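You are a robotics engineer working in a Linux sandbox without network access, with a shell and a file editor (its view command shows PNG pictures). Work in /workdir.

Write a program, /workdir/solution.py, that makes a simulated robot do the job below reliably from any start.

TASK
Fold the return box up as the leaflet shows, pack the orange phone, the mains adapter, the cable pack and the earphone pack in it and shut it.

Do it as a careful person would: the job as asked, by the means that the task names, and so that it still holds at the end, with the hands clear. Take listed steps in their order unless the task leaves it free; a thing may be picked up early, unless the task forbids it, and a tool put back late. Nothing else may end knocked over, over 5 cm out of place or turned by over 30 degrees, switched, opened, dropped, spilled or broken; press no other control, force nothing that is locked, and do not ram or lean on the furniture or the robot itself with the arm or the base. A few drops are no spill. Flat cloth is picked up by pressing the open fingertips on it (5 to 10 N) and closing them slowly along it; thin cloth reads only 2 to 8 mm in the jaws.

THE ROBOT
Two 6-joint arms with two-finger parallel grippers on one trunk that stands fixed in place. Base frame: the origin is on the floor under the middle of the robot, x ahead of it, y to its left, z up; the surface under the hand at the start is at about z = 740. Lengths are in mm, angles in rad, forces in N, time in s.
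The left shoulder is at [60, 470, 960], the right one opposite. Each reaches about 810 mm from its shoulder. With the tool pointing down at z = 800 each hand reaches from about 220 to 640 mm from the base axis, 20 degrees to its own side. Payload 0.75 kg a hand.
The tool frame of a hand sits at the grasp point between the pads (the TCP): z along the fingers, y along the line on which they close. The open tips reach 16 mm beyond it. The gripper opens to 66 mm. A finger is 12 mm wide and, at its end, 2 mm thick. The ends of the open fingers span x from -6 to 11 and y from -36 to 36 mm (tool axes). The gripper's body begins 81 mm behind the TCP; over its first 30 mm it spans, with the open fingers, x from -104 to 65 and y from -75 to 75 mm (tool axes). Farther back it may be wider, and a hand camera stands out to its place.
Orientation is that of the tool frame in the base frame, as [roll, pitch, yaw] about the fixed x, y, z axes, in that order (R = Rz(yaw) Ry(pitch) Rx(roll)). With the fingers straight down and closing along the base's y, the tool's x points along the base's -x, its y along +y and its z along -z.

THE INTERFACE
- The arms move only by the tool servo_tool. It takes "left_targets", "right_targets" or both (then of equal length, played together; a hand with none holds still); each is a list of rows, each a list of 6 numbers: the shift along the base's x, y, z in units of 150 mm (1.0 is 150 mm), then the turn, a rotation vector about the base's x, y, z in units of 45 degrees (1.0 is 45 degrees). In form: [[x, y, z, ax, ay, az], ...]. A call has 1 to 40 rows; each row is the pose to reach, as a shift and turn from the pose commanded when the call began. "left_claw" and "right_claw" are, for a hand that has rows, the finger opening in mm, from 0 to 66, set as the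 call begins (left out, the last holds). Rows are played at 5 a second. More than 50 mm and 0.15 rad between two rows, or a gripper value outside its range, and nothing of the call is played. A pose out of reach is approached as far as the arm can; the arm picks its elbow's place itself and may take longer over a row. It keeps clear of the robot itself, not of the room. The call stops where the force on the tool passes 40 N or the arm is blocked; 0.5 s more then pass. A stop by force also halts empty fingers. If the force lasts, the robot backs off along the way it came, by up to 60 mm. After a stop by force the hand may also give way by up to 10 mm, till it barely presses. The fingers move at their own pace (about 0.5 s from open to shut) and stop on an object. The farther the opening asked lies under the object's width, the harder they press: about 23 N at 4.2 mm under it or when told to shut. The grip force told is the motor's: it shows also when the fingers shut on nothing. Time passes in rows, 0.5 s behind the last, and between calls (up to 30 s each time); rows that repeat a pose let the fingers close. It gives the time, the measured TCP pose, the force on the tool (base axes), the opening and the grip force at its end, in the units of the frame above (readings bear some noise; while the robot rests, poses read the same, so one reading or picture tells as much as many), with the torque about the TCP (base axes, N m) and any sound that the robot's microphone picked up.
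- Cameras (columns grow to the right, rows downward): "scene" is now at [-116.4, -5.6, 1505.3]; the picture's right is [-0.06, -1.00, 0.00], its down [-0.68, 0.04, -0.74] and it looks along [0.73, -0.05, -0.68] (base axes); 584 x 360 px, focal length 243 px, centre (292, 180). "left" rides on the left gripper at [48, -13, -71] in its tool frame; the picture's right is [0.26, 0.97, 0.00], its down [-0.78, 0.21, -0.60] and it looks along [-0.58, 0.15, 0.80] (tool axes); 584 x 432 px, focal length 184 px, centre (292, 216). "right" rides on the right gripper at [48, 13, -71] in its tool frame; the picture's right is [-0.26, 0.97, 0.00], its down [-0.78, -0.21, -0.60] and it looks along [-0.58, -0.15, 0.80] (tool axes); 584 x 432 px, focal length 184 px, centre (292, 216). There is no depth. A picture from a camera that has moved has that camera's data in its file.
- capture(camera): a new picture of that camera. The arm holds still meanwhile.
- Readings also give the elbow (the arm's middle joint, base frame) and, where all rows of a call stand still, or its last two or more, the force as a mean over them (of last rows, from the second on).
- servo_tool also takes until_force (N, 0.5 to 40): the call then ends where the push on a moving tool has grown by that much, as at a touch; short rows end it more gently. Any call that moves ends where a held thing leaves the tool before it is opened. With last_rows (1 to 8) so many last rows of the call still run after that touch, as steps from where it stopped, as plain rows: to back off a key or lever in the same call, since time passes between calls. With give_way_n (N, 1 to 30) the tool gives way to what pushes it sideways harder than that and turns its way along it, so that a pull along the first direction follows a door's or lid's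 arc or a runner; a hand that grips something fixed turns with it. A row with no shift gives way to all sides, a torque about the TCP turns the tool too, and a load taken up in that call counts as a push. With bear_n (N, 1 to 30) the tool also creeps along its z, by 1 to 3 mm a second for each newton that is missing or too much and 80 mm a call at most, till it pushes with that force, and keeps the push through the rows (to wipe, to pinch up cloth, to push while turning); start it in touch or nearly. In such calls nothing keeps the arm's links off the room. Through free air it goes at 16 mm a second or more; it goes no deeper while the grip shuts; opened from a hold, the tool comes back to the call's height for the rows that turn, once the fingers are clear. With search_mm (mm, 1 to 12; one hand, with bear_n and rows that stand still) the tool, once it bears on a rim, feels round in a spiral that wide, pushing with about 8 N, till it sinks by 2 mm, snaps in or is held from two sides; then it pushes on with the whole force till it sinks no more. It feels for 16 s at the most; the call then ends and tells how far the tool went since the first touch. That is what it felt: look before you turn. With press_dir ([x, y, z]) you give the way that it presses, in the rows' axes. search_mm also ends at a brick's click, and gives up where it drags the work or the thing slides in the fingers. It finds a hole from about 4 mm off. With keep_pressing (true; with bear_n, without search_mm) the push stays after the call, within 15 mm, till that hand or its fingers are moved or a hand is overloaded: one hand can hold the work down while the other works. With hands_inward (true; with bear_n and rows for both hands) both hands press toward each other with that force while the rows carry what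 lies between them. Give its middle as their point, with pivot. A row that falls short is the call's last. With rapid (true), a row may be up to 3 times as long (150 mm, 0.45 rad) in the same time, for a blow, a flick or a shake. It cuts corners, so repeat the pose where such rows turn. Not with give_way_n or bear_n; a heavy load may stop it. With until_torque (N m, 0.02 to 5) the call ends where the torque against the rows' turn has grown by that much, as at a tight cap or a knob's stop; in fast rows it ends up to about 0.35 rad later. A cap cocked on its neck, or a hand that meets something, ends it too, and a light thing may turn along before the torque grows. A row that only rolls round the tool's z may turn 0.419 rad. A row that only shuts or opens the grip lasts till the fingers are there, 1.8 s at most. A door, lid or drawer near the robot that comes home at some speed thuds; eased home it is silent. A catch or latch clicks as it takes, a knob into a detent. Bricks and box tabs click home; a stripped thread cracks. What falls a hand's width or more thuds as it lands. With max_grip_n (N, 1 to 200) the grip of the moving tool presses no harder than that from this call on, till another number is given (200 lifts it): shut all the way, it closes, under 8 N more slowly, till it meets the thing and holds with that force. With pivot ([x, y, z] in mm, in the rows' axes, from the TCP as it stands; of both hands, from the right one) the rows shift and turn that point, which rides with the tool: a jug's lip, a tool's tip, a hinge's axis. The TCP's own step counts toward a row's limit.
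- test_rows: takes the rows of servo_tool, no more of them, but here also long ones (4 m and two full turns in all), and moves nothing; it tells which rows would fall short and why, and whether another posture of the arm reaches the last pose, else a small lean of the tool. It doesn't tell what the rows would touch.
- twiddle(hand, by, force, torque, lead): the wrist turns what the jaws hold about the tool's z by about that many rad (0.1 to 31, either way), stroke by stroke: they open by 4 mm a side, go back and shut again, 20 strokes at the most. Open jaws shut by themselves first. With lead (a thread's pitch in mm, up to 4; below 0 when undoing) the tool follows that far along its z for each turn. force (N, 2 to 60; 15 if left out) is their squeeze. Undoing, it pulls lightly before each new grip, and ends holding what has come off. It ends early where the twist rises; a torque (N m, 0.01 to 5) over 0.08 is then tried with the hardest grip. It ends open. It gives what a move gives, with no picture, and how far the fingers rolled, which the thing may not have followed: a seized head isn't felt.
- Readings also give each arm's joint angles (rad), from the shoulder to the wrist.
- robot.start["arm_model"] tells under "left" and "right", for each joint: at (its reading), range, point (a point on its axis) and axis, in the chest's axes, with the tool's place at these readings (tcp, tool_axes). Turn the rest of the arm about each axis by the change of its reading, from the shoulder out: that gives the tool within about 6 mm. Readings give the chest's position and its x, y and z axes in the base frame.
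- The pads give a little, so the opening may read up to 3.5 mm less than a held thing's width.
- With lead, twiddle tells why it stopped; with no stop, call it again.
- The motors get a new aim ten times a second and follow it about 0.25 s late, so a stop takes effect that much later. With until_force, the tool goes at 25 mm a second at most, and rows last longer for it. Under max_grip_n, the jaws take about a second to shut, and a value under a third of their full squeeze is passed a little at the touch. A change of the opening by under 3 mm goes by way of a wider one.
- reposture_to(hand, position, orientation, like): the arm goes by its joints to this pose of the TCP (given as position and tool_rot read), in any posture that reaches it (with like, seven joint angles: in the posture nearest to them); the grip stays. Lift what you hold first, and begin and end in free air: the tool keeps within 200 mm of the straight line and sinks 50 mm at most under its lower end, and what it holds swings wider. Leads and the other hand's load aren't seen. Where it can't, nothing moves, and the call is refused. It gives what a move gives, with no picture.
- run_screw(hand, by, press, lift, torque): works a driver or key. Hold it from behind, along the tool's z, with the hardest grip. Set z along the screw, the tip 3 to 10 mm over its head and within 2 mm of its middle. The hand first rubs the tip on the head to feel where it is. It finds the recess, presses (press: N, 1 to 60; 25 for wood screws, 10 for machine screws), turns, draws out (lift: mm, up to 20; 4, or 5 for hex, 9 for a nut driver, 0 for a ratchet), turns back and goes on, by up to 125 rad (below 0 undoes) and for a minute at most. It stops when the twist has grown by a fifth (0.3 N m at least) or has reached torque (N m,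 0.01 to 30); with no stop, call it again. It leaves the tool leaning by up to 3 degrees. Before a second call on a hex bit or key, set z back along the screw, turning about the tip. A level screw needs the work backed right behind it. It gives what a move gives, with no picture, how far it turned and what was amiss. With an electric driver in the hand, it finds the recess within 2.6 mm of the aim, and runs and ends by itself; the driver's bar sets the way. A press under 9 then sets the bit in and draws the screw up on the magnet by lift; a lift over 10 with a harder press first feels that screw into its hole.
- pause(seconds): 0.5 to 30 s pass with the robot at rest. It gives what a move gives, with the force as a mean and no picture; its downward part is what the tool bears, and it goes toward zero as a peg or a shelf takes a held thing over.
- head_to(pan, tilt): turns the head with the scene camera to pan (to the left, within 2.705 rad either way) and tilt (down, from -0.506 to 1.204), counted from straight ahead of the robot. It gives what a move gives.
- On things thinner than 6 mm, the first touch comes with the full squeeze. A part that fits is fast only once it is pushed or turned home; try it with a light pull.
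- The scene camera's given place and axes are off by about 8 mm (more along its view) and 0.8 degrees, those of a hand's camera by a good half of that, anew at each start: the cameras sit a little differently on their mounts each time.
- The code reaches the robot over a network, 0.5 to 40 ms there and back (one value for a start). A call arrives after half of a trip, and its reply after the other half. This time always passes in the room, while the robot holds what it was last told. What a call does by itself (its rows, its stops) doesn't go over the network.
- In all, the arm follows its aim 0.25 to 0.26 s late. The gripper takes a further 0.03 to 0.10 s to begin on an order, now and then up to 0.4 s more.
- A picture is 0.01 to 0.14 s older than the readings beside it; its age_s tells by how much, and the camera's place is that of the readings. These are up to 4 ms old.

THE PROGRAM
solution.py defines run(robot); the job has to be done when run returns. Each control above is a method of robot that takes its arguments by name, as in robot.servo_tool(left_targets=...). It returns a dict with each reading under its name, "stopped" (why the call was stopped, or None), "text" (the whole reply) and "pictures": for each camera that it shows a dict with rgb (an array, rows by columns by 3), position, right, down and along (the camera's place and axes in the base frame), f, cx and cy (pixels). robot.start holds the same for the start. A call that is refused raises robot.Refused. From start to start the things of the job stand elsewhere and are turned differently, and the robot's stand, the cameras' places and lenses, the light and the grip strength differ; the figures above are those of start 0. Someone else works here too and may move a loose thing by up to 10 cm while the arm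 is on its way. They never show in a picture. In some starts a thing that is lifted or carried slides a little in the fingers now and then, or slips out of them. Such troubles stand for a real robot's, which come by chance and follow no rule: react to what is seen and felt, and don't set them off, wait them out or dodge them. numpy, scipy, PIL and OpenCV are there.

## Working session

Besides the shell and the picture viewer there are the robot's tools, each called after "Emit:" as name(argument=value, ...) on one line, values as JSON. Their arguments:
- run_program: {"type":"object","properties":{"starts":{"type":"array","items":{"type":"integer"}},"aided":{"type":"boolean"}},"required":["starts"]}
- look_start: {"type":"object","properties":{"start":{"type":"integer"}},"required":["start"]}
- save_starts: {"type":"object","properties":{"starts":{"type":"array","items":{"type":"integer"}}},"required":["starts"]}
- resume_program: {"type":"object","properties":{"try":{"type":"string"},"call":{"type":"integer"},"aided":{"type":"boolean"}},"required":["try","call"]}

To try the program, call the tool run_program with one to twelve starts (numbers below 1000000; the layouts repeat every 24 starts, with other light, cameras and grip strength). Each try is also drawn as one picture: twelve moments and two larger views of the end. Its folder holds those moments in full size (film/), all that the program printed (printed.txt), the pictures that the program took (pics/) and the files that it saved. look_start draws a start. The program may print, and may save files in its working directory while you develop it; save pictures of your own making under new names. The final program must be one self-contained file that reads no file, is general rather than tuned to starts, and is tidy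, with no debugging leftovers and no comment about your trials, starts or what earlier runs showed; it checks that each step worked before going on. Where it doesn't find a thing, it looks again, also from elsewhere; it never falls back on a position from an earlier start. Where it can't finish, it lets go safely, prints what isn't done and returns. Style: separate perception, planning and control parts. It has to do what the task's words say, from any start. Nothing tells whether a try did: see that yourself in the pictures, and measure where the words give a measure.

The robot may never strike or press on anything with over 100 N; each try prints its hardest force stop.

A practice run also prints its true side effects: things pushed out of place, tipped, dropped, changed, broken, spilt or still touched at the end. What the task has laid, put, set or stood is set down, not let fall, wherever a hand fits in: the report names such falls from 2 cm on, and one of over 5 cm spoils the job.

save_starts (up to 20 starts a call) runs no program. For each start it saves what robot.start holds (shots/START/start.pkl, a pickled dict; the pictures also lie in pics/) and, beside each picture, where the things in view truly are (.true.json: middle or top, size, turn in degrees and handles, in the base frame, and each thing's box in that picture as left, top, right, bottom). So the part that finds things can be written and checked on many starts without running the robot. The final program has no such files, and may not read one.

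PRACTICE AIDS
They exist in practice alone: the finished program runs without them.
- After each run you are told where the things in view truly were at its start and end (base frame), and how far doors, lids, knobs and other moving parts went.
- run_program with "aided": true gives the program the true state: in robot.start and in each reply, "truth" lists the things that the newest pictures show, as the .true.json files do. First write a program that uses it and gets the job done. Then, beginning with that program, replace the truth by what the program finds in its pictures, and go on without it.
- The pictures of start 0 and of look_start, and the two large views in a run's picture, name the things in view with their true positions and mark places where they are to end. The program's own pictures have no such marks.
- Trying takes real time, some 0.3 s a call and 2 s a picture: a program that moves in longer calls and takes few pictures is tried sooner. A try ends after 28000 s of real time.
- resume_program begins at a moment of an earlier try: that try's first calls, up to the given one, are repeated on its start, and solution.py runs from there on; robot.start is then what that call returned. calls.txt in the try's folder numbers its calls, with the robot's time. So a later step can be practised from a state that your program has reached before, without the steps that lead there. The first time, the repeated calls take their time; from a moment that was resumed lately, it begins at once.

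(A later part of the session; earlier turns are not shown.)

```bash
cd /workdir; cat src/job.py
```

```text
from devjob import *
from types import SimpleNamespace

HOME = np.array([405.0, 0.0])


SHOWN = {}
def changed(b):
    """Only what moved since the last line."""
    out = [f"[{b.place[0,3]:.0f} {b.place[1,3]:.0f} {b.yaw:.0f}]"] + ([f"t{b.tilt} z{b.z:.0f}"] if b.tilt else [])
    for n, v in b.angles.items():
        if abs(v - SHOWN.get(n, 0)) > 1.5: SHOWN[n] = v; out.append(f"{abbr(n)}{v:.0f}")
    return ' '.join(out)

class Job:
    def __init__(self, robot):
        self.robot = robot
        self.arms = Arms(robot)
        self.box = TrueBox()
        self.box.update(robot.start)
        self.hands = Hands(self.arms, self.box)
        for h in HANDS:
            self.arms[h].offsets = OFF0[h]
            self.arms[h].goal = self.arms[h].pose()
        self.front, self.back = HANDS if self.box.place[1, 1] < 0 else HANDS[::-1]

    def look(self, *cameras):
        if 'dry' in os.getcwd(): return
        for c in cameras:
            self.box.update(self.robot.capture(camera=c))
        if not cameras:
            self.box.update(self.arms.reply)

    def rep(self, tag):
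        import copy
        b = copy.deepcopy(self.box); b.update(self.arms.reply); r = self.arms.reply
        say(tag, *[f"{h[0]}{Hands.tip(SimpleNamespace(arms=self.arms,box=b,level=self.hands.level),h).round().astype(int)}F{(b.place[:3,:3].T @ self.arms[h].force).round().astype(int)}w{self.arms[h].opening:.0f}g{r[h+'_finger_force']:.0f}".replace('  ',' ').replace('  ',' ') for h in HANDS],
            (r['stopped'] or '')[:40], 'OOR' * ('out of reach' in r['text']), r.get('sound') or r.get('sounds') or '', changed(b))

    def wait(self, seconds):
        while seconds > 0:
            self.arms.reply = self.robot.pause(seconds=min(seconds, 30)); seconds -= 30
        for h in HANDS: self.arms[h].read(self.arms.reply)

    def centre_blank(self):
        for attempt in range(3):
            if np.linalg.norm(self.box.place[:2, 3] - HOME) < 8 and abs(self.box.yaw - 180) < 3: break
            self.drag(25 if attempt else 85)
        self.look('scene')

    def drag(self, height):
        hands, box = self.hands, self.box
        holds = {self.front: hold_stance(0, -90, (0, -15), 8), self.back: hold_stance(0, 160, (0, 15), 8)}
        hands.land(holds, height); self.rep('landed')
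        hands.play({h: [s.but(push=s.push / 2), s] for h, s in holds.items()})
        start = box.place
        turn = -np.arctan2(-start[1, 0], -start[0, 0])
        shift = np.r_[HOME - start[:2, 3], 0]
        count = int(max(np.linalg.norm(shift) + 200 * abs(turn), 1) / 6) + 1
        places = [frame(rot(UP * turn * k / count) @ start[:3, :3], start[:3, 3] + shift * k / count) for k in range(1, count + 1)]
        paths, push = {}, {}
        for h, s in holds.items():
            paths[h] = [displaced(s.pose(p, h)[0], np.r_[hands.level[h] * UP, 0, 0, 0]) for p in places]
            way = unit(paths[h][-1][:3, 3] - paths[h][0][:3, 3])
            push[h] = s.push + way * 7
        self.arms.follow(paths, push=push); self.rep('dragged')
        for h in HANDS: self.arms[h].settle()
        hands.rise(HANDS, 25); self.look(); self.rep('up')

    def steps(self, hand, rows, n, names, **kw):
        out = []
        for k in range(0, len(rows), n):
            self.hands.play({hand: rows[k:k + n]}, rest=0, **kw); self.look()
            t = self.hands.tip(hand)
            out.append('/'.join(f"{self.box.angles[x]:.0f}" for x in names) + f"@{t[0]:.0f},{t[1]:.0f},{t[2]:.0f}w{self.arms[hand].opening:.0f}g{self.arms[hand].grip:.0f}")
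        say('  ', *out)

    def prise(self, hand, edge, top, grip, height=85):
        hands, arm, rest = self.hands, self.arms[hand], [self.box.angles[n] for n in edge.names]
        flat = np.zeros(len(top))
        landed = hands.land({hand: edge.stance(flat, gap=5.0)}, height, depth=14)
        hands.nudge(hand, [-edge.outward * min(k, 8) for k in range(2, 18, 2)], 0, max_grip_n=grip)
        self.rep(f'shut {landed}')
        shift = (hands.tip(hand) - edge.corner(flat)) * [1, 1, 0]
        if 'dry' in os.getcwd(): shift, arm.opening = 0 * shift, 36
        rows = [s.but(shift) for s in edge.prise(flat, top, grip, arm.opening)]
        hands.stance[hand] = rows[0]
        self.steps(hand, rows, 4, edge.names)
        hands.nudge(hand, [np.zeros(3)] * 10); self.rep('waited')
        good = arm.grip > 1.5 and arm.opening > 1.5
        hands.nudge(hand, [np.zeros(3)] * 2, WIDE, max_grip_n=200); hands.stance[hand] = rows[-1].but(opening=WIDE)
        hands.go({hand: edge.stance(np.array(top) * 0.6, gap=14).but(15 * UP)}, 10); self.look(); self.rep(f'let go {good}')
        if 'dry' in os.getcwd(): self.box.angles.update(zip(edge.names, np.array(top) * .5))

    def sweep(self, hand, edge, keys, ramp=RAMP, hold=4):
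        hands, rest = self.hands, [self.box.angles[n] for n in edge.names]
        rows = edge.sweep([rest] + keys, ramp)
        hands.travel({hand: edge.stance(rest, 10, 8)}, 20, 6)
        hands.play({hand: [rows[0].but(edge.outward * 3, push=-2 * UP)] + rows}, rest=3); self.rep('top'); self.wait(hold); self.rep('held')
        back = int(0.5 * len(rows) * sum(keys[-1]) / (sum(keys[-1]) - sum(rest))) + 2
        hands.play({hand: [s.but(push=(0, 0, 0), opening=rows[-1].opening) for s in rows[::-1]][1:back]}, touch=[hand]); self.look(); self.rep('back')
        if 'dry' in os.getcwd(): self.box.angles.update(zip(edge.names, np.array(keys[-1]) * .6))

    def fold(self, hand, edge, lift, keys, ramp=RAMP, grip=10, hold=4):
        for attempt in range(8):
            if edge.corner([self.box.angles[n] for n in edge.names])[2] > 6: break
            if attempt == 7: raise RuntimeError('prise')
            self.prise(hand, edge, lift, grip, 25 if attempt else 85)
        self.sweep(hand, edge, keys, ramp, hold)

    def fold_sides(self):
        hands = self.hands
        hands.hold(self.back, hold_stance(-45, 22, (0, 38), 18))
        self.fold(self.front, Edge(["near side"], 8 * EY, (0, -25)), [34], [[138]])
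        hands.rise(HANDS, 70); self.look()
        hands.travel({self.back: hold_stance(-110, 60, (0, 44)).but(85 * UP)})
        hands.hold(self.front, hold_stance(40, 15, (0, -35), 18))
        self.fold(self.back, Edge(["far side"], 45 * EY, (0, 36)), [34], [[138]])
        hands.rise(HANDS, 70); self.look('scene')

    def fold_ears(self):
        hands = self.hands
        for end, hand, holder, sign, top in (("front", self.front, self.back, -1, 132), ("back", self.back, self.front, 1, 146)):
            hands.travel({hand: Stance((60, sign * 120, 90), (0, sign * 25), EY)})
            hands.hold(holder, hold_stance(0, -sign * 8, (0, -sign * 28), 16)); self.look()
            for side in SIDES:
                name = f"{side} {end} ear"
                rows = ear_swing(name, self.box.angles[f"{side} side"] + 4, top)
                hands.travel({hand: rows[0]})
                self.steps(hand, rows, 3, [name, f'{side} side'], touch=[hand]); self.rep('top'); self.wait(3)
                hands.play({hand: rows[-2:-9:-1]}, touch=[hand]); self.look()
            hands.rise(HANDS, 80); self.look('scene')

    def lift_front(self):
        hands = self.hands
        hands.travel({self.front: Stance((0, -170, 90), (0, 0), EX)})
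        hands.hold(self.back, hold_stance(0, 42, (0, 44)).but(opening=30)); self.look()
        hand, edge = self.front, Edge(FRONT, 0 * EY, (8, 0))
        for attempt in range(5):
            if edge.corner([self.box.angles[n] for n in edge.names])[2] > 3: break
            if attempt == 4: raise RuntimeError('prise')
            self.prise(hand, edge, [0, 25, 22], 9, 25 if attempt else 85)

    def raise_front(self):
        hands, hand, edge = self.hands, self.front, Edge(FRONT, 0 * EY, (8, 0))
        rows = plough(edge, 110, 78, 108)
        hands.land({hand: rows[0].but(push=(0, 0, 0))}, 25); self.rep('landed')
        self.steps(hand, rows, 4, FRONT, touch=[hand])
        hands.play({hand: rows[-1:]}, rest=15); self.rep('top')
        hands.play({hand: [s.but(push=(0, 0, 0)) for s in rows[:-12:-1]]}, touch=[hand]); self.look(); self.rep('back')
        hands.go({hand: hands.stance[hand].but(-25 * EY + 20 * UP)})
        if 'dry' in os.getcwd(): self.box.angles.update(zip(FRONT, (55, 15, 20)))

    def roll_front(self):
        hands, hand = self.hands, self.front
        rows = roll_over([self.box.angles[n] for n in FRONT])
        hands.travel({hand: rows[0].but(-6 * EY + 6 * UP, push=(0, 0, 0))}, 80)
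        out = []
        def after(err, extra):
            self.look(); t = hands.tip(hand); a = self.box.angles
            if t[2] < 78 and t[1] > -70: out.append('/'.join(f"{a[x]:.0f}" for x in FRONT) + f" e{max(a['near front ear'], a['far front ear']):.0f}s{a['far side']:.0f}@{t[1]:.0f},{t[2]:.0f}p{extra[1]:.0f},{extra[2]:.0f}g{self.arms[hand].grip:.0f};")
        hands.guide(hand, rows, after=after); say('  ', *out); self.rep('down')

    def tab(self):
        a = self.box.angles
        t = apply(folded(a)['inner wall'], [0, -179.5, 0])
        return '/'.join(f"{a[x]:.0f}" for x in FRONT) + f" T{t[1]:.1f},{t[2]:.1f}"

    def sounds(self):
        x = [x for x in self.arms.reply['text'].split('\n') if not re.match(r'(clock|left|right|chest|head|truth)', x) and x.strip()]
        if x: say(x)

    def lock_front(self):
        hands, hand = self.hands, self.front
        hands.guide(hand, reach_behind())
        self.look(); self.rep('behind')
        self.steps(hand, pinch_wall(), 1, FRONT, touch=[hand])
        hands.nudge(hand, [(0, 0, 0)] * 3, 0); self.look(); self.rep('pinched')
        assert self.arms[hand].opening < 12
        hands.nudge(hand, [(0, 0, -1), (0, 0, -2), (0, 0, -3)] + [(0, 0, -4)] * 4, 0, max_grip_n=3)
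        centre = hands.tip(hand) * [1, 1, 0]
        hands.nudge(hand, [(0, 0, 0)] * 3, 24, max_grip_n=200)
        over = Stance(centre, (0, 0), EX, opening=24); hands.stance[hand] = over; self.arms[hand].settle()
        hands.play({hand: [over.but(z * UP) for z in (10, 25, 45, 65)]})
        over = over.but(3.5 * EY, opening=0)
        hands.play({hand: [over.but(z * UP) for z in (65, 62, 59, 56)] + [over.but(51 * UP, push=-p * UP) for p in (4, 8, 12, 16, 20, 24)]}); self.sounds()
        hands.rise(HANDS, 90); self.look('scene'); assert self.box.angles['wall top'] > 78 or 'dry' in os.getcwd()

    def spot(self, x, y, yaw=0.0):
        """A place for the box; y and yaw count toward the front's side."""
        sign = 1 if self.front == 'left' else -1
        return frame(rot(UP * np.radians(-yaw * sign)) @ np.diag([-1.0, -sign, 1]), [x, sign * y, TABLE_Z + HALF_CARD])

    def slide_box(self, goal, let_go=True):
        hands, hand, start = self.hands, self.front, self.box.place
        hands.travel({hand: wall_grip()})
        hands.play({hand: [wall_grip(0)]}, rest=3, touch=[hand])
        step = difference(goal, start)
        count = int((np.linalg.norm(step[:3]) + 200 * abs(step[5])) / 12) + 1
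        path = [displaced(wall_grip(0).pose(displaced(start, step * (k + 1) / count), hand)[0], np.r_[hands.level[hand] * UP, 0, 0, 0]) for k in range(count)]
        self.arms.follow({hand: path}, touch=[hand]); self.look()
        if 'dry' in os.getcwd(): self.box.place = goal
        self.rep('slid')
        if let_go: self.let_wall_go()

    def let_wall_go(self):
        self.hands.nudge(self.front, [(0, 0, 0)] * 3, 34); self.hands.stance[self.front] = wall_grip()
        self.hands.rise([self.front], 90); self.look()

    def to_lid(self):
        self.hands.travel({self.back: Stance((60, 200, 110), (0, 20), EY)})
        self.slide_box(self.spot(405, 130)); self.look('scene')

    def crease_wings(self):
        hands = self.hands
        hands.travel({self.front: Stance((136, 150, 100), (7, -30), EY)})
        hands.hold(self.back, hold_stance(-60, 220, (0, 42))); self.look()
        self.fold(self.front, Edge(["near wing"], 0 * EY, (0, -30)), [34], [[175]])
        hands.rise(HANDS, 70); self.look('scene')

    def crease_flap(self):
        hands = self.hands
        hands.travel({self.back: Stance((-136, 250, 90), (-7, 40), EY)})
        hands.hold(self.front, hold_stance(0, 172, (0, -43))); self.look()
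        self.fold(self.back, Edge(["far wing"], 28 * EY, (0, 40)), [34], [[165]])
        hands.travel({self.back: Stance((-60, 330, 90), (0, 25), EX + EY)})
        self.fold(self.back, Edge(["flap"], 0 * EY, (10, 0), 24), [34], [[178]], 30)
        hands.rise(HANDS, 90); self.look('scene')

    def raise_back(self):
        hands, hand = self.hands, self.back
        hands.travel({hand: Stance((0, 400, 110), (10, 7), EX)})
        self.slide_box(self.spot(390, 0), False)
        flap = self.box.angles['flap']
        hands.travel({hand: on_flap(0, flap, 30)}); self.look(hand)
        keys = blend([(0, flap, 0), (4, flap - 2, 7), (42, flap - 9, 7)], 7)
        rows = [on_flap(b, f, 0, p) for b, f, p in keys]
        hands.play({hand: rows[:1] * 3}, touch=[hand]); self.steps(hand, rows, 3, ['back wall', 'lid', 'flap'], touch=[hand]); self.wait(3)
        hands.play({hand: rows[-2:4:-1] + [on_flap(20, flap, 36)] * 3}, touch=[hand]); self.look(); self.rep('open')
        hands.go({hand: on_flap(20, flap, 36).but((0, -20, 45))}); self.look(hand); self.rep('off')
        rows = push_lid([(6, 0), (90, 0), (90, 10)])
        hands.travel({hand: rows[0].but((0, 60, 0))}, 150); self.look(hand); self.rep('behind')
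        self.steps(hand, rows, 2, ['back wall', 'lid', 'flap'], touch=[hand]); self.wait(4)
        hands.play({hand: rows[:4:-1]}, touch=[hand]); hands.go({hand: rows[5].but((0, 60, 0))})
        self.let_wall_go(); self.look('scene', hand)

    def pack(self):
        hands = self.hands
        spots = {'orange phone': (-27, -21), 'mains adapter': (58, -21), 'cable pack': (36, 35), 'earphone pack': (-38, 35)}
        for name, (x, y) in spots.items():
            t = self.box.items[name]; hand = 'left' if t['centre'][1] > 0 else 'right'
            yaw = np.radians(t['yaw'] + 90 * (t['size'][1] > t['size'][0])); width = min(t['size'][:2])
            if np.array([np.cos(yaw), np.sin(yaw)]) @ (SHOULDERS[hand][:2] - t['centre'][:2]) < 0: yaw += np.pi
            place = frame(rot(UP * yaw), [*t['centre'][:2], TABLE_Z])
            grip = Stance((0, 0, 5), (15, 0), EX, opening=WIDE)
            arm = self.arms[hand]; other = HANDS[hand == 'left']
            down = displaced(grip.pose(place, hand)[0], np.r_[hands.level[hand] * UP, 0, 0, 0]); over = displaced(down, np.r_[90 * UP, 0, 0, 0])
            via = frame(over[:3, :3], [420, 330 * np.sign(t['centre'][1]), 960]); up = hands.lifted(hand, 200)
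            self.arms.follow({hand: line(arm.goal, up) + line(up, via) + line(via, over) + line(over, displaced(down, np.r_[40 * UP, 0, 0, 0]))}, {hand: WIDE}); self.arms.go({hand: down}, 12)
            self.arms.follow({hand: []}, {hand: 0}, rest=3, touch=[hand]); f0 = arm.force
            hands.stance[hand] = grip.but(opening=0); self.arms.follow({hand: line(down, over) + line(over, via)})
            put = Stance((x, y, 7.5), (15, 0), EX)
            hands.travel({hand: put.but(15 * UP)}, 200 if hand == self.back else 110, 25); hands.go({hand: put}, 5, touch=[hand]); self.look(); self.rep(name)
            hands.play({hand: [put.but(opening=width + 6)]}, rest=2, touch=[hand]); hands.rise([hand], 200)
            self.arms.go({hand: via}); self.look('scene'); say(apply(inverse(self.box.place), self.box.items[name]['centre']), self.box.items[name]['yaw'], self.box.items[name]['tilt'])

    def bring_lid(self):
        hands, hand = self.hands, self.back
        rows = push_lid([(35, 0), (90, 0), (90, 30)], along=115)
        hands.travel({hand: rows[0].but((0, 60, 0))}, 240); self.look(hand)
        self.steps(hand, rows, 2, ['back wall', 'lid', 'far wing'], touch=[hand]); self.look('scene'); self.rep('over')

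    def shut(self):
        hands, f, b = self.hands, self.front, self.back
        names = ['back wall', 'lid', 'near wing', 'far wing', 'flap']
        for l in (36, 42, 48, 54, 60, 66, 72, 78, 84, 90, 93):
            hands.play({b: push_lid([(90, l)], along=np.interp(l, [30, 70], [115, 90]), lean=np.interp(l, [30, 70], [44, 25]))}, rest=0, touch=[b]); self.look(); self.sounds()
            say('/'.join(f"{self.box.angles[x]:.0f}" for x in names), hands.tip(b).round(), self.box.place[:2, 3].round(), round(self.box.yaw), self.box.tilt)
        self.wait(4); self.look('scene')
        hands.rise(HANDS, 150); self.wait(5); self.look('scene', f, b); self.rep('end')
```

```bash
cd /workdir; cat src/devjob.py src/dev.py src/rec.py src/clash.py src/opt.py dry.py last.sh show.py; cat src/model0.py cal2.py
```

```text
from dev import *
from hands import *
import os,glob,time
NAMES={'front wall':'front wall','wall top':'wall top','inner wall':'inner wall','back wall':'back wall','lid':'lid','lid flap':'flap'}
for a,b in (('side','side'),('front ear','front ear'),('back ear','back ear'),('lid wing','wing')):
    NAMES['right '+a]='near '+b; NAMES['left '+a]='far '+b
def abbr(n): return ''.join(w[0] for w in n.split()).upper() if ' ' in n else n
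class TrueBox:
    def __init__(s): s.angles={n:0. for n in PANELS if n!='base'}; s.place=None; s.items={}; s.seen=[]
    def update(s,r):
        T=truth(r); b=T.get('return box')
        for n,t in T.items():
            if 'size' in t and 'centre' in t and n!='return box': s.items[n]=t
        if not b: return
        flip=abs(b['yaw'])<90
        def nm(n):
            n=NAMES[n]
            return n.replace('near','@').replace('far','near').replace('@','far') if flip else n
        parts={nm(n[11:]):t for n,t in T.items() if 'now' in t and n[11:] in NAMES}; s.seen=list(parts)
        for n,t in parts.items(): s.angles[n]=t['now']
        F=folded(s.angles); yaw=np.radians(b['yaw']); M=np.diag([-1. if flip else 1,1,1])
        P=[np.zeros(3)]+[apply(F[PANELS[n].parent],PANELS[n].hinge) for n in parts if PANELS[n].parent in list(parts)+['base'] and 'ear' not in n and 'wing' not in n]
        Q=[b['centre']]+[t['pivot'] for n,t in parts.items() if PANELS[n].parent in list(parts)+['base'] and 'ear' not in n and 'wing' not in n]
        P=(np.array(P)@M)[:,:2]; Q=np.array(Q)[:,:2]; p,q=P-P.mean(0),Q-Q.mean(0)
        yaw=np.arctan2((p[:,0]*q[:,1]-p[:,1]*q[:,0]).sum()+3000*np.sin(yaw),(p*q).sum()+3000*np.cos(yaw)); R=rot([0,0,yaw])
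        s.place=frame(R@M,[*(Q.mean(0)-R[:2,:2]@P.mean(0)),741.5]); s.yaw=np.degrees(yaw)%360; s.tilt=b['tilt']; s.z=b['centre'][2]
    def __str__(s): return f"[{s.place[0,3]:.0f} {s.place[1,3]:.0f} {s.yaw:.1f}"+(f" t{s.tilt} z{s.z:.0f}" if s.tilt else '')+"] "+' '.join(f'{abbr(n)}{v:.0f}'+('' if n in s.seen else '?') for n,v in s.angles.items() if abs(v)>.6)
def staged(Job,stages):
    def run(robot):
        rec=Rec(robot); first=0; base=0
        if os.path.exists('/workdir/from.txt'):
            r,name=open('/workdir/from.txt').read().split()
            job,base=pickle.load(open(glob.glob('/workdir/runs/'+r+'*')[0]+f'/{name}.snap','rb')); job.__class__=Job; job.robot=job.arms.robot=rec; job.hands.__dict__={**Hands(job.arms,job.box).__dict__,**job.hands.__dict__}; first=stages.index(name)+1
        else: job=Job(rec)
        try:
            for name in stages[first:]:
                getattr(job,name)(); say('==',name,'call',base+rec.n,'clock',job.arms.reply['clock'],'out',job.box)
                job.robot=job.arms.robot=None; pickle.dump((job,base+rec.n),open(f'{name}.snap','wb')); job.robot=job.arms.robot=rec
        except Exception:
            import traceback; say(traceback.format_exc(-4)); job.rep('failed')
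        finally: rec.save(); robot.head_to(pan=2.0, tilt=-0.5)
    return run
from ctl import *
from rec import Rec
import pickle
np.set_printoptions(precision=1,suppress=True,linewidth=200)
DOWN=np.diag([-1.,1,-1])
TIP=frame(None,[2,0,16])
def az(h,p): return np.arctan2(p[1]-(470 if h=='left' else -470),p[0]-60)
def tool(p,heading,tilt,roll=0,tip=(2,0,16)):
    R=rot([0,0,heading])@rot([0,-np.radians(tilt),0])@rot([0,0,np.radians(roll)])@DOWN
    return frame(R,np.array(p,float)-R@np.array(tip,float))
def wrap(main):
    def run(robot):
        robot=Rec(robot)
        try: main(robot)
        finally: robot.save()
    return run
OFF0={'left':np.radians([-0.44,0.2,-0.4,0.69,1.08,-1.54]),'right':np.radians([-0.09,0.66,-0.8,-1.08,1.4,-2.02])}
import builtins
def say(*a):
    with open('out.txt','a') as f: builtins.print(*a,file=f)
SHORT={'right front ear':'RFE','left front ear':'LFE','right back ear':'RBE','left back ear':'LBE','right side':'RS','left side':'LS','front wall':'FW','wall top':'WT','inner wall':'IW','back wall':'BW','lid':'LID','lid flap':'FLAP','right lid wing':'RW','left lid wing':'LW'}
def truth(r): return {t['name']:t for t in r.get('truth',[])}
def angles(r): return {SHORT[n[11:]]:t['now'] for n,t in truth(r).items() if 'now' in t and n[11:] in SHORT}
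def boxpose(r):
    b=truth(r)['return box']; return frame(rot([0,0,np.radians(b['yaw'])]),[*b['centre'][:2],741.5])
def state(r):
    b=truth(r).get('return box',{}); return f"box {b.get('centre')} {b.get('yaw')} t{b.get('tilt')} ".replace('.0','')+' '.join(f'{k}{v:.0f}' for k,v in sorted(angles(r).items()) if abs(v)>.5)
def wedge(p,heading,tilt,roll,w=66):
    T=tool(p,heading,tilt,roll); s=-1 if T[2,1]>0 else 1
    return tool(p,heading,tilt,roll,(4,s*(w/2+1),16))
def arc(B,piv,out,a,r): 
    a=np.radians(a); return apply(B,np.array([*piv,0])+r*(np.cos(a)*np.array([*out,0])+np.sin(a)*UP))
import pickle, os, glob, numpy as np
class Rec:
    """Logs all calls; if /workdir/resume.txt says 'run n', the first n calls are answered from that run's log."""
    def __init__(s, robot):
        s.r=robot; s.start=robot.start; s.Refused=robot.Refused; s.n=0; s.old=[]
        if os.path.exists('/workdir/resume.txt'):
            run,n=open('/workdir/resume.txt').read().split()
            log=[l for l in pickle.load(open(glob.glob('/workdir/runs/'+run+'*')[0]+'/log.pkl','rb')) if l[0]!='note']
            s.start=log[0][2]; s.old=log[1:int(n)+1]
        s.log=[('start',{},s.strip(s.start))]
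    def strip(s,r):
        r=dict(r)
        if r.get('pictures'): r['pictures']={c:dict(p) for c,p in r['pictures'].items()}
        return r
    def __getattr__(s,name):
        f=getattr(s.r,name)
        def call(**kw):
            if s.n<len(s.old):
                assert s.old[s.n][0]==name,(s.n,name); kw,r=s.old[s.n][1:]
            else: r=f(**kw)
            s.n+=1; s.log.append((name,kw,s.strip(r))); return r
        return call
    def note(s,tag,val): s.log.append(('note',tag,val))
    def save(s): pickle.dump(s.log,open('log.pkl','wb'))
from plan import *
import cv2
def boxpts(x,y,z,n=12):
    g=[np.linspace(a,b,max(2,int(abs(b-a)/n)+1)) for a,b in (x,y,z)]
    return np.array(np.meshgrid(*g)).reshape(3,-1).T
BODY=np.r_[boxpts((-40,25),(-75,75),(-111,-81)),boxpts((-104,-40),(-30,30),(-155,-100)),boxpts((25,66),(-35,35),(-108,-72)),boxpts((-30,30),(-35,35),(-200,-111))]
def fingers(w,top=16):
    P=[]
    for z in np.arange(top,-75,-4):
        t=np.interp(z,[-70,-40,-20,-5,16],[29,22.5,14,8,2]); x0=np.interp(z,[-62,-40,16],[-32,-23,-1]); x1=np.interp(z,[-62,-40,16],[30,19,9]); g=(16-z)*.078
        for s in(1,-1):
            for y in(g,max(t,g+2)): P+=[(x,s*(w/2+y),z) for x in np.linspace(x0,x1,4)]
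    return np.array(P)
def panel_gap(pts,angles):
    best=(1e9,'')
    for n,F in folded(angles).items():
        p=apply(inverse(F),pts); poly=PANELS[n].outline.astype('f4'); lo,hi=poly.min(0),poly.max(0)
        d=np.linalg.norm(np.c_[np.maximum(np.maximum(lo-p[:,:2],p[:,:2]-hi),0),p[:,2]],axis=1).min()-1.5
        best=min(best,(round(d),n))
    return best
def hand_gap(T1,w1,T2,w2):
    from scipy.spatial import cKDTree
    return cKDTree(apply(T1,np.r_[BODY,fingers(w1)])).query(apply(T2,np.r_[BODY,fingers(w2)]))[0].min()
from clash import *
from ctl import Arm
import pickle, itertools
from scipy.spatial import cKDTree
ST=pickle.load(open('/workdir/shots/0/start.pkl','rb')); CH={h:Chain(ST,h) for h in HANDS}
def spot(x,y,yaw=0,sign=1): return frame(rot(UP*np.radians(-yaw*sign))@np.diag([-1.,-sign,1]),[x,sign*y,741.5])
def ik(h,T):
    c=CH[h]; q=c.zero.copy(); T0=c.forward(q)[0]; s=difference(T,T0)
    for k in range(1,7): q,m=c.solve(displaced(T0,s*k/6),q)
    return q,m
def reach(h,T):
    """mm left before the arm is stretched, |q4|"""
    c=CH[h]; w=apply(T@inverse(c.tool),c.points[4]); L=np.linalg.norm(c.points[2]-c.points[1])+np.linalg.norm(c.points[4]-c.points[2])
    q,m=ik(h,T); return round(L-np.linalg.norm(w-[60,470*(1 if h=='left' else -1),c.points[1][2]])), round(q[4],2), m<1
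def cloud(s,h,place,top=16):
    T=s.pose(place,h)[0]; return apply(inverse(place)@T,np.r_[BODY,fingers(s.opening,top)])
def gap(hold,hh,rows,wh,place):
    tree=cKDTree(cloud(hold,hh,place)); return round(min(tree.query(cloud(r,wh,place))[0].min() for r in rows))
def pgap(s,h,place,angles,top=-4): 
    return panel_gap(cloud(s,h,place,top),angles)
def work(edge,top=131,ramp=RAMP): return [edge.stance([0],gap=5),edge.stance([30],opening=5),edge.stance([20],gap=14).but(15*UP)]+edge.sweep([[15],[top]],ramp)[::4]+edge.sweep([[15],[top]],ramp)[-1:]
BOXED={'near side':90,'far side':90,'near front ear':90,'far front ear':90,'near back ear':80,'far back ear':80,'front wall':90,'wall top':90,'inner wall':90}
def search(rows,wh,P,angles,xs,ys,n=4,leans=(0,20,30,38,44),opening=WIDE):
    hh=HANDS[wh=='left']; tree=cKDTree(np.vstack([cloud(r,wh,P) for r in rows])); out=[]
    for x,y,l,kind in itertools.product(xs,ys,leans,range(4)):
        H=Stance((x,y,1.5),[(0,l),(0,-l),(l,0),(-l,0)][kind],EY if kind<2 else EX,opening=opening,lowest=True)
        g=round(tree.query(cloud(H,hh,P))[0].min())
        if g<12: continue
        p=pgap(H,hh,P,angles,-10)
        if p[0]<6: continue
        r=reach(hh,H.pose(P,hh)[0])
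        if r[0]>25 and r[2] and abs(r[1])>.25: out.append((min(g,40)+2*min(p[0],15)+min(r[0],50)/3,x,y,tuple(H.lean.tolist()),'YYXX'[kind],g,p,r[0],float(r[1])))
    for o in sorted(out,reverse=True)[:n]: print('   ',*o[1:])
import sys,pickle,runpy,os,json; sys.path.insert(0,'/workdir/src')
from kin import *; import ctl, traceback
from clash import hand_gap
np.set_printoptions(precision=2,suppress=True,linewidth=200)
class Fake:
    class Refused(Exception): pass
    def __init__(s,start):
        s.start=start; s.r=dict(start); s.arm={h:ctl.Arm(start,h) for h in HANDS}; s.n=0
        s.cmd={h:s.arm[h].told for h in HANDS}; s.q={h:s.arm[h].q for h in HANDS}; s.lo={h:[] for h in HANDS}
    def servo_tool(s,**k):
        s.n+=1; r=dict(s.r); r['stopped']=None
        n=len(k.get('left_targets',k.get('right_targets'))); gaps=[]
        for i in sorted(set(list(range(0,n,3))+[n-1])):
            T=[displaced(s.cmd[h],np.array(k[h+'_targets'][i])*ctl.ROW_UNITS) if h+'_targets' in k else s.cmd[h] for h in HANDS]
            w=[k.get(h+'_claw',r[h+'_gripper_width']) for h in HANDS]
            if np.linalg.norm(T[0][:3,3]-T[1][:3,3])<300: gaps.append(hand_gap(T[0],w[0],T[1],w[1]))
        if gaps and min(gaps)<30: print(f'call {s.n} gap {min(gaps):.0f}',[f.name for f in traceback.extract_stack() if 'job.py' in f.filename][1:])
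        for h in HANDS:
            if h+'_targets' not in k: continue
            c0=s.cmd[h]; a=s.arm[h]; rows=k[h+'_targets']; assert 1<=len(rows)<=40
            for row in rows:
                s.cmd[h]=displaced(c0,np.array(row)*ctl.ROW_UNITS); s.q[h],_=a.chain.solve(s.cmd[h],s.q[h]); s.lo[h].append(s.q[h])
            q=s.q[h]+a.weight_torques(s.q[h])[0]*np.array([0,2.9,1.5,10,10,0])*1e-3
            P=a.chain.forward(q)[0]; r[h+'_position']=list(P[:3,3]); r[h+'_tool_rot']=list(Rotation.from_matrix(P[:3,:3]).as_euler('xyz')); r[h+'_joint angles']=list(np.insert(q,2,0))
            if h+'_claw' in k: r[h+'_gripper_width']=k[h+'_claw']
        s.r=r; return r
    def capture(s,camera): return s.r
    def pause(s,seconds): return s.r
    def head_to(s,**k): return s.r
if __name__=='__main__':
    n=sys.argv[1]; st=pickle.load(open(f'/workdir/shots/{n}/start.pkl','rb')) if n.isdigit() else pickle.load(open(n,'rb'))[0][2]
    if n.isdigit(): st['truth']=json.load(open(f'/workdir/shots/{n}/pics/000_scene.true.json'))['things']
    os.makedirs('/tmp/dry',exist_ok=True); os.chdir('/tmp/dry'); open('out.txt','w'); f=Fake(st)
    if os.path.exists('/workdir/from.txt'):
        import glob, job; r,name=open('/workdir/from.txt').read().split(); j,base=pickle.load(open(glob.glob('/workdir/runs/'+r+'*')[0]+f'/{name}.snap','rb')); print('resume at call',base)
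        f.r=dict(j.arms.reply)
        for h in HANDS: f.cmd[h]=j.arms[h].told; f.q[h]=j.arms[h].q
    try: runpy.run_path('/workdir/solution.py')['run'](f)
    finally:
        for h in HANDS:
            if f.lo[h]: Q=np.array(f.lo[h]); print(h,'min',Q.min(0),'max',Q.max(0),'last',Q[-1],'minabs q4',np.abs(Q[:,4]).min().round(2))
        print(f.n,'calls')
#!/bin/bash
ls -d /workdir/runs/* | sort | tail -1
import sys,pickle,os,glob; sys.path.insert(0,'/workdir/src')
from plot import *
# show.py run cols scale idx...   (scene pictures are cropped and doubled)
if os.path.exists('/workdir/v/a.png'): os.remove('/workdir/v/a.png')
run=sorted(glob.glob('/workdir/runs/*'))[-1] if sys.argv[1]=='-' else glob.glob('/workdir/runs/'+sys.argv[1]+'*')[0]
log=pickle.load(open(run+'/log.pkl','rb')); caps=[(a['camera'],r['pictures'][a['camera']]['rgb'][...,::-1]) for n,a,r in log if n=='capture']
sc=float(sys.argv[3]); ims=[]
for i in ([int(x) for x in sys.argv[4:]] or range(len(caps))):
    c,im=caps[i]
    if c=='scene': im=cv2.resize(im[100:316,150:442],(584,432),interpolation=cv2.INTER_CUBIC)
    im=(255*(im/255.)**0.8).astype('uint8')
    im=cv2.resize(im,None,fx=sc,fy=sc,interpolation=cv2.INTER_AREA if sc<1 else cv2.INTER_CUBIC); cv2.putText(im,f'{i} {c}',(5,18),0,.6,(0,255,255),2); ims.append(im)
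grid(ims,int(sys.argv[2]))
from kin import *
import cv2
def mirror(p): return [(-x,y) for x,y in p][::-1]
def sym(p): return p+mirror(p)
HALF=[(0,-176.3),(38,-176.3),(39,-179.5),(70,-179.5),(71,-176.3),(94,-176.3),(96.5,-130),(96.5,-123),(100.5,-123),(100.5,-122),(102.3,-129.7),(136.5,-129.7),(147,-109),(147,-70.75),(148.6,-70.75),(148.6,70.75),(147,70.75),(147,107.5),(136.5,126.7),(130,126.7),(123,126.7),(116,126.7),(109,126.7),(102.3,126.7),(94.5,129.5),(103,132),(111,137.5),(118,145),(124,153.5),(136,174),(136,238.5),(94.5,254),(94.5,261),(89.5,261),(78.5,301),(0,301)]
def samples(poly,step=4):
    P=[];N=[]
    poly=np.array(poly,float)
    for a,b in zip(poly,np.roll(poly,-1,0)):
        L=np.linalg.norm(b-a)
        if L<9: continue
        d=(b-a)/L
        for t in np.linspace(3,L-3,max(2,int(L/step))): P.append(a+d*t);N.append([d[1],-d[0]])
    return np.array(P),np.array(N)
def cam_pose(p): return frame(Rotation.from_matrix(np.c_[p['right'],p['down'],p['along']]).as_matrix(),p['position'])
def proj(C,p,W):
    c=apply(inverse(C),W); return np.c_[p['f']*c[:,0]/c[:,2]+p['cx']-.5,p['f']*c[:,1]/c[:,2]+p['cy']-.5],c[:,2]
def samp(im,uv): return cv2.remap(im,uv[...,0].astype('f4'),uv[...,1].astype('f4'),cv2.INTER_LINEAR,borderMode=cv2.BORDER_REPLICATE)
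CRE=[((-99,y),(99,y)) for y in(74,123,261)]+[((x,-70),(x,70)) for x in(-99,99)]+[((s*103,y),(s*146,y)) for s in(1,-1) for y in(70.75,-70.75)]+[((x,130),(x,244)) for x in(-94.5,94.5)]+[((-33,-74),(33,-74))]
def fit(p,B,C=None,ranges=(25,16,10,6,4,3,3),verbose=False,fitf=False):
    p=dict(p)
    C0=cam_pose(p); C=C0.copy() if C is None else C
    rgb=p['rgb'].astype('f4'); card=rgb[...,0]-rgb[...,2]; lum=rgb.mean(2)
    dark=cv2.dilate((cv2.GaussianBlur(lum,(0,0),1)<62).astype('u1'),np.ones((5,5),'u1')).astype('f4')
    P,N=samples(sym(HALF)); CP=np.concatenate([np.linspace(a,b,int(np.hypot(*np.subtract(a,b))/5))[1:-1] for a,b in CRE]); CN=np.concatenate([[unit([b[1]-a[1],a[0]-b[0]])]*(int(np.hypot(*np.subtract(a,b))/5)-2) for a,b in CRE])
    ne=len(P); P=np.r_[P,CP]; N=np.r_[N,CN]; iscre=np.arange(len(P))>=ne
    for r in ranges:
        eye=apply(inverse(B),C[:3,3])
        z=np.where((((eye[:2]-P)*N).sum(1)>0)&~iscre,0,3.)
        W=apply(B,np.c_[P,z]); Tn=np.c_[-N[:,1],N[:,0],0*z]@B[:3,:3].T; Nn=np.c_[N,0*z]@B[:3,:3].T
        uv,d=proj(C,p,W); t=proj(C,p,W+Tn)[0]-uv; n=np.c_[t[:,1],-t[:,0]]; n/=np.linalg.norm(n,axis=1)[:,None]
        n*=np.sign(((proj(C,p,W+Nn)[0]-uv)*n).sum(1))[:,None]
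        ok=(d>20)&(uv>4).all(1)&(uv[:,0]<lum.shape[1]-5)&(uv[:,1]<lum.shape[0]-5)
        s=np.arange(-r-2,r+2.01,.5); G=uv[:,None]+s[None,:,None]*n[:,None]
        pr=samp(card,G); g=pr[:,:-4]-pr[:,4:]
        pl=samp(cv2.GaussianBlur(lum,(0,0),.8),G); gl=(np.roll(pl,6,1)+np.roll(pl,-6,1)-2*pl)[:,2:-2]*3; gl[:,:4]=0; gl[:,-4:]=0
        g=np.where(iscre[:,None],gl if r<=6 else 0*gl,g)
        g=g*(samp(dark,G)[:,2:-2]<.1)
        k=np.clip(g.argmax(1),1,g.shape[1]-2); i=np.arange(len(k)); a,b,c=g[i,k-1],g[i,k],g[i,k+1]
        off=s[k+2]+.5*np.clip(.5*(a-c)/np.minimum(a-2*b+c,-1e-6),-1,1)
        ok&=(b>np.where(iscre,14,22))&(a>0)&(c>0)
        if ok.sum()<15: return None,0,9,p
        T=(uv+off[:,None]*n)[ok]; nn=n[ok]; Wk=W[ok]
        for it in range(4):
            def res(x):
                q=dict(p); q['f']=p['f']+x[6]*fitf
                return ((proj(displaced(C,x[:6]),q,Wk)[0]-T)*nn).sum(1)
            e=res(np.zeros(7)); h=np.array([.1]*3+[1e-4]*3+[.1]); J=np.array([(res(np.eye(7)[j]*h[j])-e)/h[j] for j in range(7)]).T
            w=1/(1+(e/max(.6,r/5))**2)
            Pr=np.diag(1/np.array([15]*3+[.06]*3+[5])**2)
            x=np.linalg.solve(J.T@(J*w[:,None])+Pr,-J.T@(w*e)-Pr@np.r_[difference(C,C0),0]); C=displaced(C,x[:6]); p['f']+=x[6]*fitf
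    p['cov']=np.linalg.inv(J.T@(J*w[:,None])+Pr)
    return C,int((abs(e)<1).sum()),float(np.median(abs(e))),p
import sys,pickle; sys.path.insert(0,'src')
from model0 import *
from scipy.optimize import least_squares
np.set_printoptions(precision=2,suppress=True,linewidth=200)
D=pickle.load(open('cal.pkl','rb'))
def grav(ch,q):
    L=[];T,J=ch.forward(q,L);P,A=L
    ms=[(0.8,(P[1]+P[2])/2,1),(0.7,(P[2]+P[4])/2,3),(0.2,P[4],4),(0.75,T[:3,3]-T[:3,2]*110-T[:3,0]*5,5)]
    return np.array([sum(m*9.81e-3*np.cross(A[j],c-P[j])@-UP for m,c,k in ms if k>=j) for j in range(6)])
for run in sorted({d[0] for d in D}):
  st=pickle.load(open(f'runs/{run}/log.pkl','rb'))[0][2]
  for h in HANDS:
    ch=Chain(st,h); O=[d for d in D if d[0]==run and d[1]==h]
    G=[grav(ch,d[6]) for d in O]
    for name,use in (('offsets+mount',[0,1]),('+flex',[0,1,2]),('+flex+play',[0,1,2,3])):
        def res(x,raw=False):
            out=[]
            for (_,_,r,C,cov,T,q,C0),g in zip(O,G):
                dq=x[:6]*.03+x[12:18]*g*np.array([0,.005,.005,.02,.02,0])+x[18:24]*np.tanh(g/.03)*.02
                Tt=ch.forward(q+dq)[0]; Cm=Tt@inverse(T)@C0@frame(rot(x[9:12]*.008),x[6:9]*3)
                e=difference(C,Cm)
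                if raw: out.append(np.r_[(C@inverse(C0)@T)[:3,3]-(Cm@inverse(C0)@T)[:3,3],np.degrees(e[3:])]); continue
                S=cov[:6,:6]*.5+np.diag(np.array([.5]*3+[.002]*3)**2)
                out.append(np.linalg.solve(np.linalg.cholesky(S),e))
            if raw: return np.array(out)
            return np.r_[np.concatenate(out),x*np.repeat([1 if k in use else 1e3 for k in range(4)],6)]
        s=least_squares(res,np.zeros(24),loss='soft_l1'); x=s.x
        print(run,h,len(O),name,'rms',np.sqrt((res(x,True)**2).mean(0)),'off deg',np.degrees(x[:6]*.03))
    print('    mount',x[6:9]*3,np.degrees(x[9:12]*.008),'flex mrad/Nm',x[12:18]*[0,5,5,20,20,0],'play deg',np.degrees(x[18:24]*.02))
```

View /workdir/start0/pics/000_scene.png

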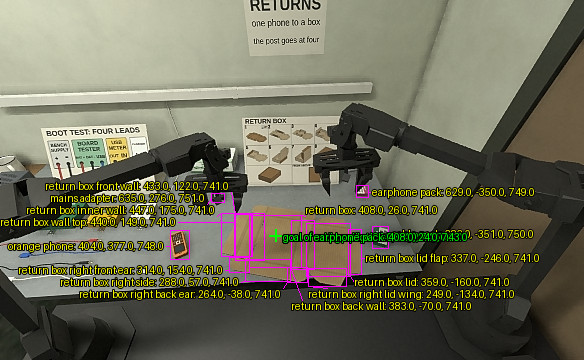

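```bash
cd /workdir; ls runs | tail -5; ls runs/063_start0 runs/063_start0/pics runs/063_start0/film | head -80; cat runs/063_start0/out.txt
```

```text
059_start0
060_start0
061_start0
062_start0
063_start0
runs/063_start0:
bring_lid.snap
calls.txt
film
film.png
log.pkl
out.txt
pack.snap
pics
printed.txt
raise_back.snap
shut.snap
solution.py

runs/063_start0/film:
00_410s.png
01_457s.png
02_508s.png
03_536s.png
04_596s.png
05_661s.png
06_703s.png
07_751s.png
08_806s.png
09_831s.png
10_859s.png
11_870s.png

runs/063_start0/pics:
537_scene.json
537_scene.png
549_right.json
549_right.png
559_right.json
559_right.png
564_right.json
564_right.png
578_scene.json
578_scene.png
579_right.json
579_right.png
591_scene.json
591_scene.png
603_scene.json
603_scene.png
615_scene.json
615_scene.png
627_scene.json
627_scene.png
631_right.json
631_right.png
639_scene.json
639_scene.png
652_scene.json
652_scene.png
655_scene.json
655_scene.png
656_left.json
656_left.png
657_right.json
657_right.png
slid l[ -2 -70 24]F[ 8 -12 2]w9g23 r[-29 275 111]F[0 0 0]w0g19    [386 2 180] FW90 WT81 IW99 flap101 NS89 NFE89 NBE78 NW99 FS89 FFE90 FBE81 FW94
   2/1/98@0,257,27w2g23 2/6/96@-1,248,80w2g22 2/14/93@-0,226,124w2g23 2/24/88@-1,211,140w2g23
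open l[ -1 -71 24]F[ 4 -5 1]w9g23 r[ 0 236 76]F[7 9 1]w36g0    [387 -1 179] BW3 lid8 flap94
off l[ -1 -70 24]F[ 3 -4 1]w9g23 r[ 0 224 121]F[ 0 2 -5]w36g0    [387 -0 179]
behind l[ -2 -70 24]F[ 1 -3 1]w9g23 r[ 1 306 12]F[ 8 -1 6]w0g18    [387 -1 179]
   3/12/94@1,254,28w0g18 3/21/94@-0,239,69w0g18 3/28/94@-2,217,101w0g18 20/42/94@-0,182,129w0g18 21/54/94@-2,154,152w0g18 21/68/94@-0,120,165w0g18 4/22/94@-1,79,171w0g18 4/22/94@2,59,169w0g17
== raise_back call 518 clock 726.0 out [387 0 179.4] FW90 WT81 IW98 BW4? lid20 flap92 NS89 NFE89? NBE79? NW99 FS89 FFE90? FBE81 FW94
orange phone l[-27 -21 10]F[ 2 -3 3]w45g23 r[ -1 270 105]F[-3 -1 -4]w0g18    [387 0 179] lid20
[-28.7 -17.5   9.5] 90.0 0
mains adapter l[ 57 -21 8]F[-3 3 3]w37g23 r[ -2 274 107]F[-1 0 -1]w0g18    [387 5 179]
[ 57.6 -21.   12.5] 88.0 0
cable pack l[ -25 -322 205]F[2 1 2]w44g0 r[37 37 8]F[2 5 6]w44g23    [386 8 178] NBE75
[33.5 38.4 11.5] -2.0 0
earphone pack l[ -26 -322 204]F[1 0 0]w44g0 r[-37 34 12]F[ 2 2 10]w42g23    [386 8 178] NBE65
[-38.4  35.7  10.5] 179.0 0
== pack call 566 clock 830.9 out [386 8 177.9] FW90 WT81 IW98 BW4 lid21 flap92 NS89? NFE89? NBE65? NW99 FS89? FFE90? FBE81? FW94
   6/29/94@2,215,104w0g16 6/27/94@3,178,131w0g16 6/27/94@0,138,150w0g16 6/27/94@2,99,161w0g16 6/27/94@1,68,164w0g16 6/27/94@1,44,161w0g16 6/27/94@1,23,151w0g16
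over l[ -30 -300 204]F[0 1 0]w44g0 r[ 1 23 151]F[7 9 2]w0g16    [387 30 179] BW6 lid27 flap101
== bring_lid call 578 clock 846.5 out [387 30 178.7] FW90 WT81 IW98 BW6 lid27 flap101? NS89 NFE89? NBE65 NW99 FS89 FFE90? FBE80 FW94?
6/27/99/94/101 [ -1.  14. 142.] [387.  30.] 179 0
6/27/99/94/101 [ -1.   8. 131.] [387.  30.] 179 0
6/27/99/94/101 [ -1.   2. 122.] [387.  30.] 179 0
6/27/99/94/101 [ -1.  -2. 111.] [387.  30.] 179 0
6/27/99/94/101 [ -0.  -6. 102.] [387.  30.] 179 0
6/27/99/94/101 [-1. -7. 91.] [387.  30.] 179 0
6/27/99/94/101 [-0. -9. 81.] [387.  30.] 179 0
6/27/99/94/101 [  0. -12.  74.] [387.  30.] 179 0
6/27/99/94/101 [ -0. -14.  65.] [387.  30.] 179 0
6/27/99/94/101 [ -0. -15.  55.] [387.  30.] 179 0
6/27/99/94/101 [ -1. -17.  53.] [387.  30.] 179 0
end l[ -25 -301 203]F[-8 2 -1]w44g0 r[ 0 -17 155]F[ 2 -1 -5]w0g16    [387 30 179]
== shut call 596 clock 867.0 out [387 30 178.7] FW90 WT81 IW98 BW6 lid27 flap101? NS89 NFE89? NBE65 NW99? FS89 FFE90? FBE80 FW94
```

```bash
cd /workdir; grep -n "" runs/037_start0/out.txt | cut -c1-260 | head -30; cat lg.py lt.py | head -40
```

```text
1:shut [] l[150 7 -7]F[ 14 -19 14]w62g6 r[-45 23 1]F[-3 -8 23]w66g0    [401 3 179.7] 
2:lifted l[103 3 37]F[ 2 -2 -6]w36g0 r[-43 22 1]F[-14 -10 24]w64g0    [399 1 179.7] NS1
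3:waited l[84 3 42]F[-2 3 -4]w0g18 r[-43 22 1]F[-13 -9 25]w64g0    [399 1 179.9] NS1
4:let go False l[168 8 36]F[-7 11 -4]w66g0 r[-43 22 1]F[-11 -8 24]w64g0    [398 1 179.8] NS1
5:shut [] l[147 8 -6]F[ 9 -13 9]w57g4 r[-44 22 1]F[-9 -5 25]w64g0    [397 0 179.9] NS1
6:lifted l[115 7 37]F[ 6 -1 -5]w45g1 r[-44 22 1]F[-8 -5 25]w64g0    [397 0 179.9] NS72
7:waited l[99 7 40]F[ 3 2 -5]w17g1 r[-43 22 1]F[-7 -5 25]w64g0    [397 0 179.9] NS93
8:let go False l[166 9 38]F[-7 12 -5]w66g0 r[-44 22 1]F[-8 -5 25]w64g0    [397 -0 179.8] NS44
9:top l[69 4 31]F[ 8 -7 4]w66g0 r[-44 22 1]F[ 3 5 28]w66g0    [397 -0 179.9] NS136 NFE-2 NBE-2
10:back l[122 8 34]F[-8 11 -5]w66g0 r[-45 22 1]F[ 2 1 29]w66g0    [397 -0 179.8] NS78 NFE-1 NBE-1
11:shut ['right'] l[39 16 1]F[ 0 3 27]w66g0 r[-145 45 -1]F[-17 -7 3]w36g3    [392 -5 179.4] NS77 NFE-1 NBE-1
12:lifted l[38 16 1]F[ 0 9 28]w66g0 r[-101 33 32]F[-14 -9 -6]w12g0    [392 -5 179.2] NS77 NFE-1 NBE-1 FS4
13:waited l[38 16 1]F[ 1 9 27]w66g1 r[-95 34 34]F[-11 -7 -5]w0g18    [392 -5 179.2] NS77 NFE-1 NBE-1 FS4
14:let go False l[39 15 1]F[ 3 7 26]w66g0 r[-166 45 35]F[17 9 3]w66g0    [393 -5 179.4] NS77 NFE-1 NBE-1 FS4
15:shut ['right'] l[39 16 2]F[ 4 5 27]w66g0 r[-145 45 -1]F[-14 -6 3]w38g4    [393 -4 179.1] NS77 NFE-1 NBE-1 FS4
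16:lifted l[39 16 2]F[ 4 5 26]w66g0 r[-118 40 36]F[-15 -7 -4]w28g2    [393 -4 179.1] NS77 NFE-1 NBE-1 FS65
17:waited l[39 16 1]F[ 5 4 26]w66g0 r[-102 39 38]F[-18 -8 1]w3g7    [393 -4 179.1] NS77 NFE-1 NBE-1 FS84
18:let go True l[39 16 1]F[ 4 4 27]w66g0 r[-164 44 39]F[17 10 2]w66g0    [393 -4 179.2] NS77 NFE-1 NBE-1 FS42
19:top l[39 16 1]F[ 7 -2 28]w66g0 r[-70 45 31]F[-8 -5 -3]w66g1    [393 -3 179.1] NS77 NFE-1 NBE-1 FS135 FFE-1 FBE-1
20:back l[39 16 1]F[-1 -2 28]w66g0 r[-118 46 34]F[13 9 3]w66g0    [393 -3 179.1] NS77 NFE-1 NBE-1 FS77 FFE-1 FBE-1
21:== fold_sides call 138 clock 186.5 out [388 3 178.7] NS77 NFE-1 NBE-1 FS77 FFE-1 FBE-1
22:top l[ 66 -48 28]F[ 6 -8 1]w0g17 r[1 8 1]F[-3 -8 24]w65g0    [389 4 178.6] NS75 NFE128 NBE-1 FS77 FFE-1 FBE-1
23:top l[-67 -46 27]F[ 10 -11 3]w0g18 r[0 8 1]F[ 1 -3 24]w65g0    [388 3 178.3] NS75 NFE72 NBE-1 FS76 FFE134 FBE-1
24:top l[ 1 -9 1]F[ 2 0 23]w66g0 r[71 38 27]F[3 5 3]w0g16    [386 -6 179.2] NS77 NFE72 NBE141 FS72 FFE75 FBE-1
25:top l[ 1 -8 1]F[-1 0 23]w66g0 r[-75 36 29]F[10 9 2]w0g16    [386 -6 179.1] NS75 NFE72 NBE79 FS71 FFE75 FBE145
26:== fold_ears call 187 clock 277.0 out [383 -0 179.1] NS75 NFE71 NBE79 FS71 FFE75 FBE82
27:shut ['left'] l[ -3 -176 -1]F[ 12 -15 13]w60g4 r[-1 30 1]F[-1 -4 22]w30g0    [385 2 179.2] NS75 NFE71 NBE79 FS71 FFE75 FBE82
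28:lifted l[ 4 -111 73]F[ 4 -6 -3]w27g0 r[-1 30 1]F[-2 2 23]w30g0    [385 2 178.9] FW1 NS75 NFE71 NBE79 FS71 FFE75 FBE82
29:waited l[ 4 -96 77]F[ 1 -2 -1]w0g0 r[-1 30 1]F[-1 1 22]w30g0    [385 2 179.0] FW1 NS75 NFE71 NBE79 FS71 FFE75 FBE82
30:let go False l[ -1 -175 72]F[-9 9 -3]w66g0 r[-1 30 1]F[-1 1 22]w30g0    [385 2 179.0] FW1 NS75 NFE71 NBE79 FS71 FFE74 FBE82
import pickle,sys,glob,numpy as np,re
sys.path.insert(0,'/workdir/src'); from dev import *
run=sorted(glob.glob('/workdir/runs/*'))[-1] if sys.argv[1]=='-' else glob.glob('/workdir/runs/'+sys.argv[1]+'*')[0]
l=pickle.load(open(run+'/log.pkl','rb')); a,b=int(sys.argv[2]),int(sys.argv[3])
for i,(n,k,r) in enumerate(l):
    if a<=i<=b:
        if n in('servo_tool','pause'):
            extra=[x for x in r['text'].split('\n') if not re.match(r'(clock|left_|right_|chest|head|left joints|right joints|truth)',x)]
            print(i,len(k.get('left_targets',k.get('right_targets',[]))),*[f"{h[0]}{np.array(r[h+'_position'])} F{np.array(r[h+'_contact_force']).round()} w{r[h+'_gripper_width']:.0f}" for h in HANDS if h+'_targets' in k],' '.join(extra)[:250])
        else: print(i,n,k)
import pickle,sys,glob,numpy as np,re
sys.path.insert(0,'/workdir/src'); from devjob import *
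run=sorted(glob.glob('/workdir/runs/*'))[-1] if sys.argv[1]=='-' else glob.glob('/workdir/runs/'+sys.argv[1]+'*')[0]
l=pickle.load(open(run+'/log.pkl','rb')); a,b=int(sys.argv[2]),int(sys.argv[3]); B=TrueBox(); last={}
for i,(n,k,r) in enumerate(l):
    B.update(r)
    if a<=i<=b and n in('servo_tool','pause'):
        ch=' '.join(f"{abbr(x)}{v:.0f}" for x,v in B.angles.items() if abs(v-last.get(x,0))>1); last=dict(B.angles)
        print(i,len(k.get('left_targets',k.get('right_targets',[]))),*[f"{h[0]}{apply(inverse(B.place)@read_pose(r,h),[4,0,16]).round().astype(int)}F{np.array(r[h+'_contact_force']).round().astype(int)}w{r[h+'_gripper_width']:.0f}/{k.get(h+'_claw','')}g{r[h+'_finger_force']:.0f}".replace('  ',' ') for h in HANDS if h+'_targets' in k],B.place[:2,3].round(),ch,(r['stopped'] or '')[:50])
```

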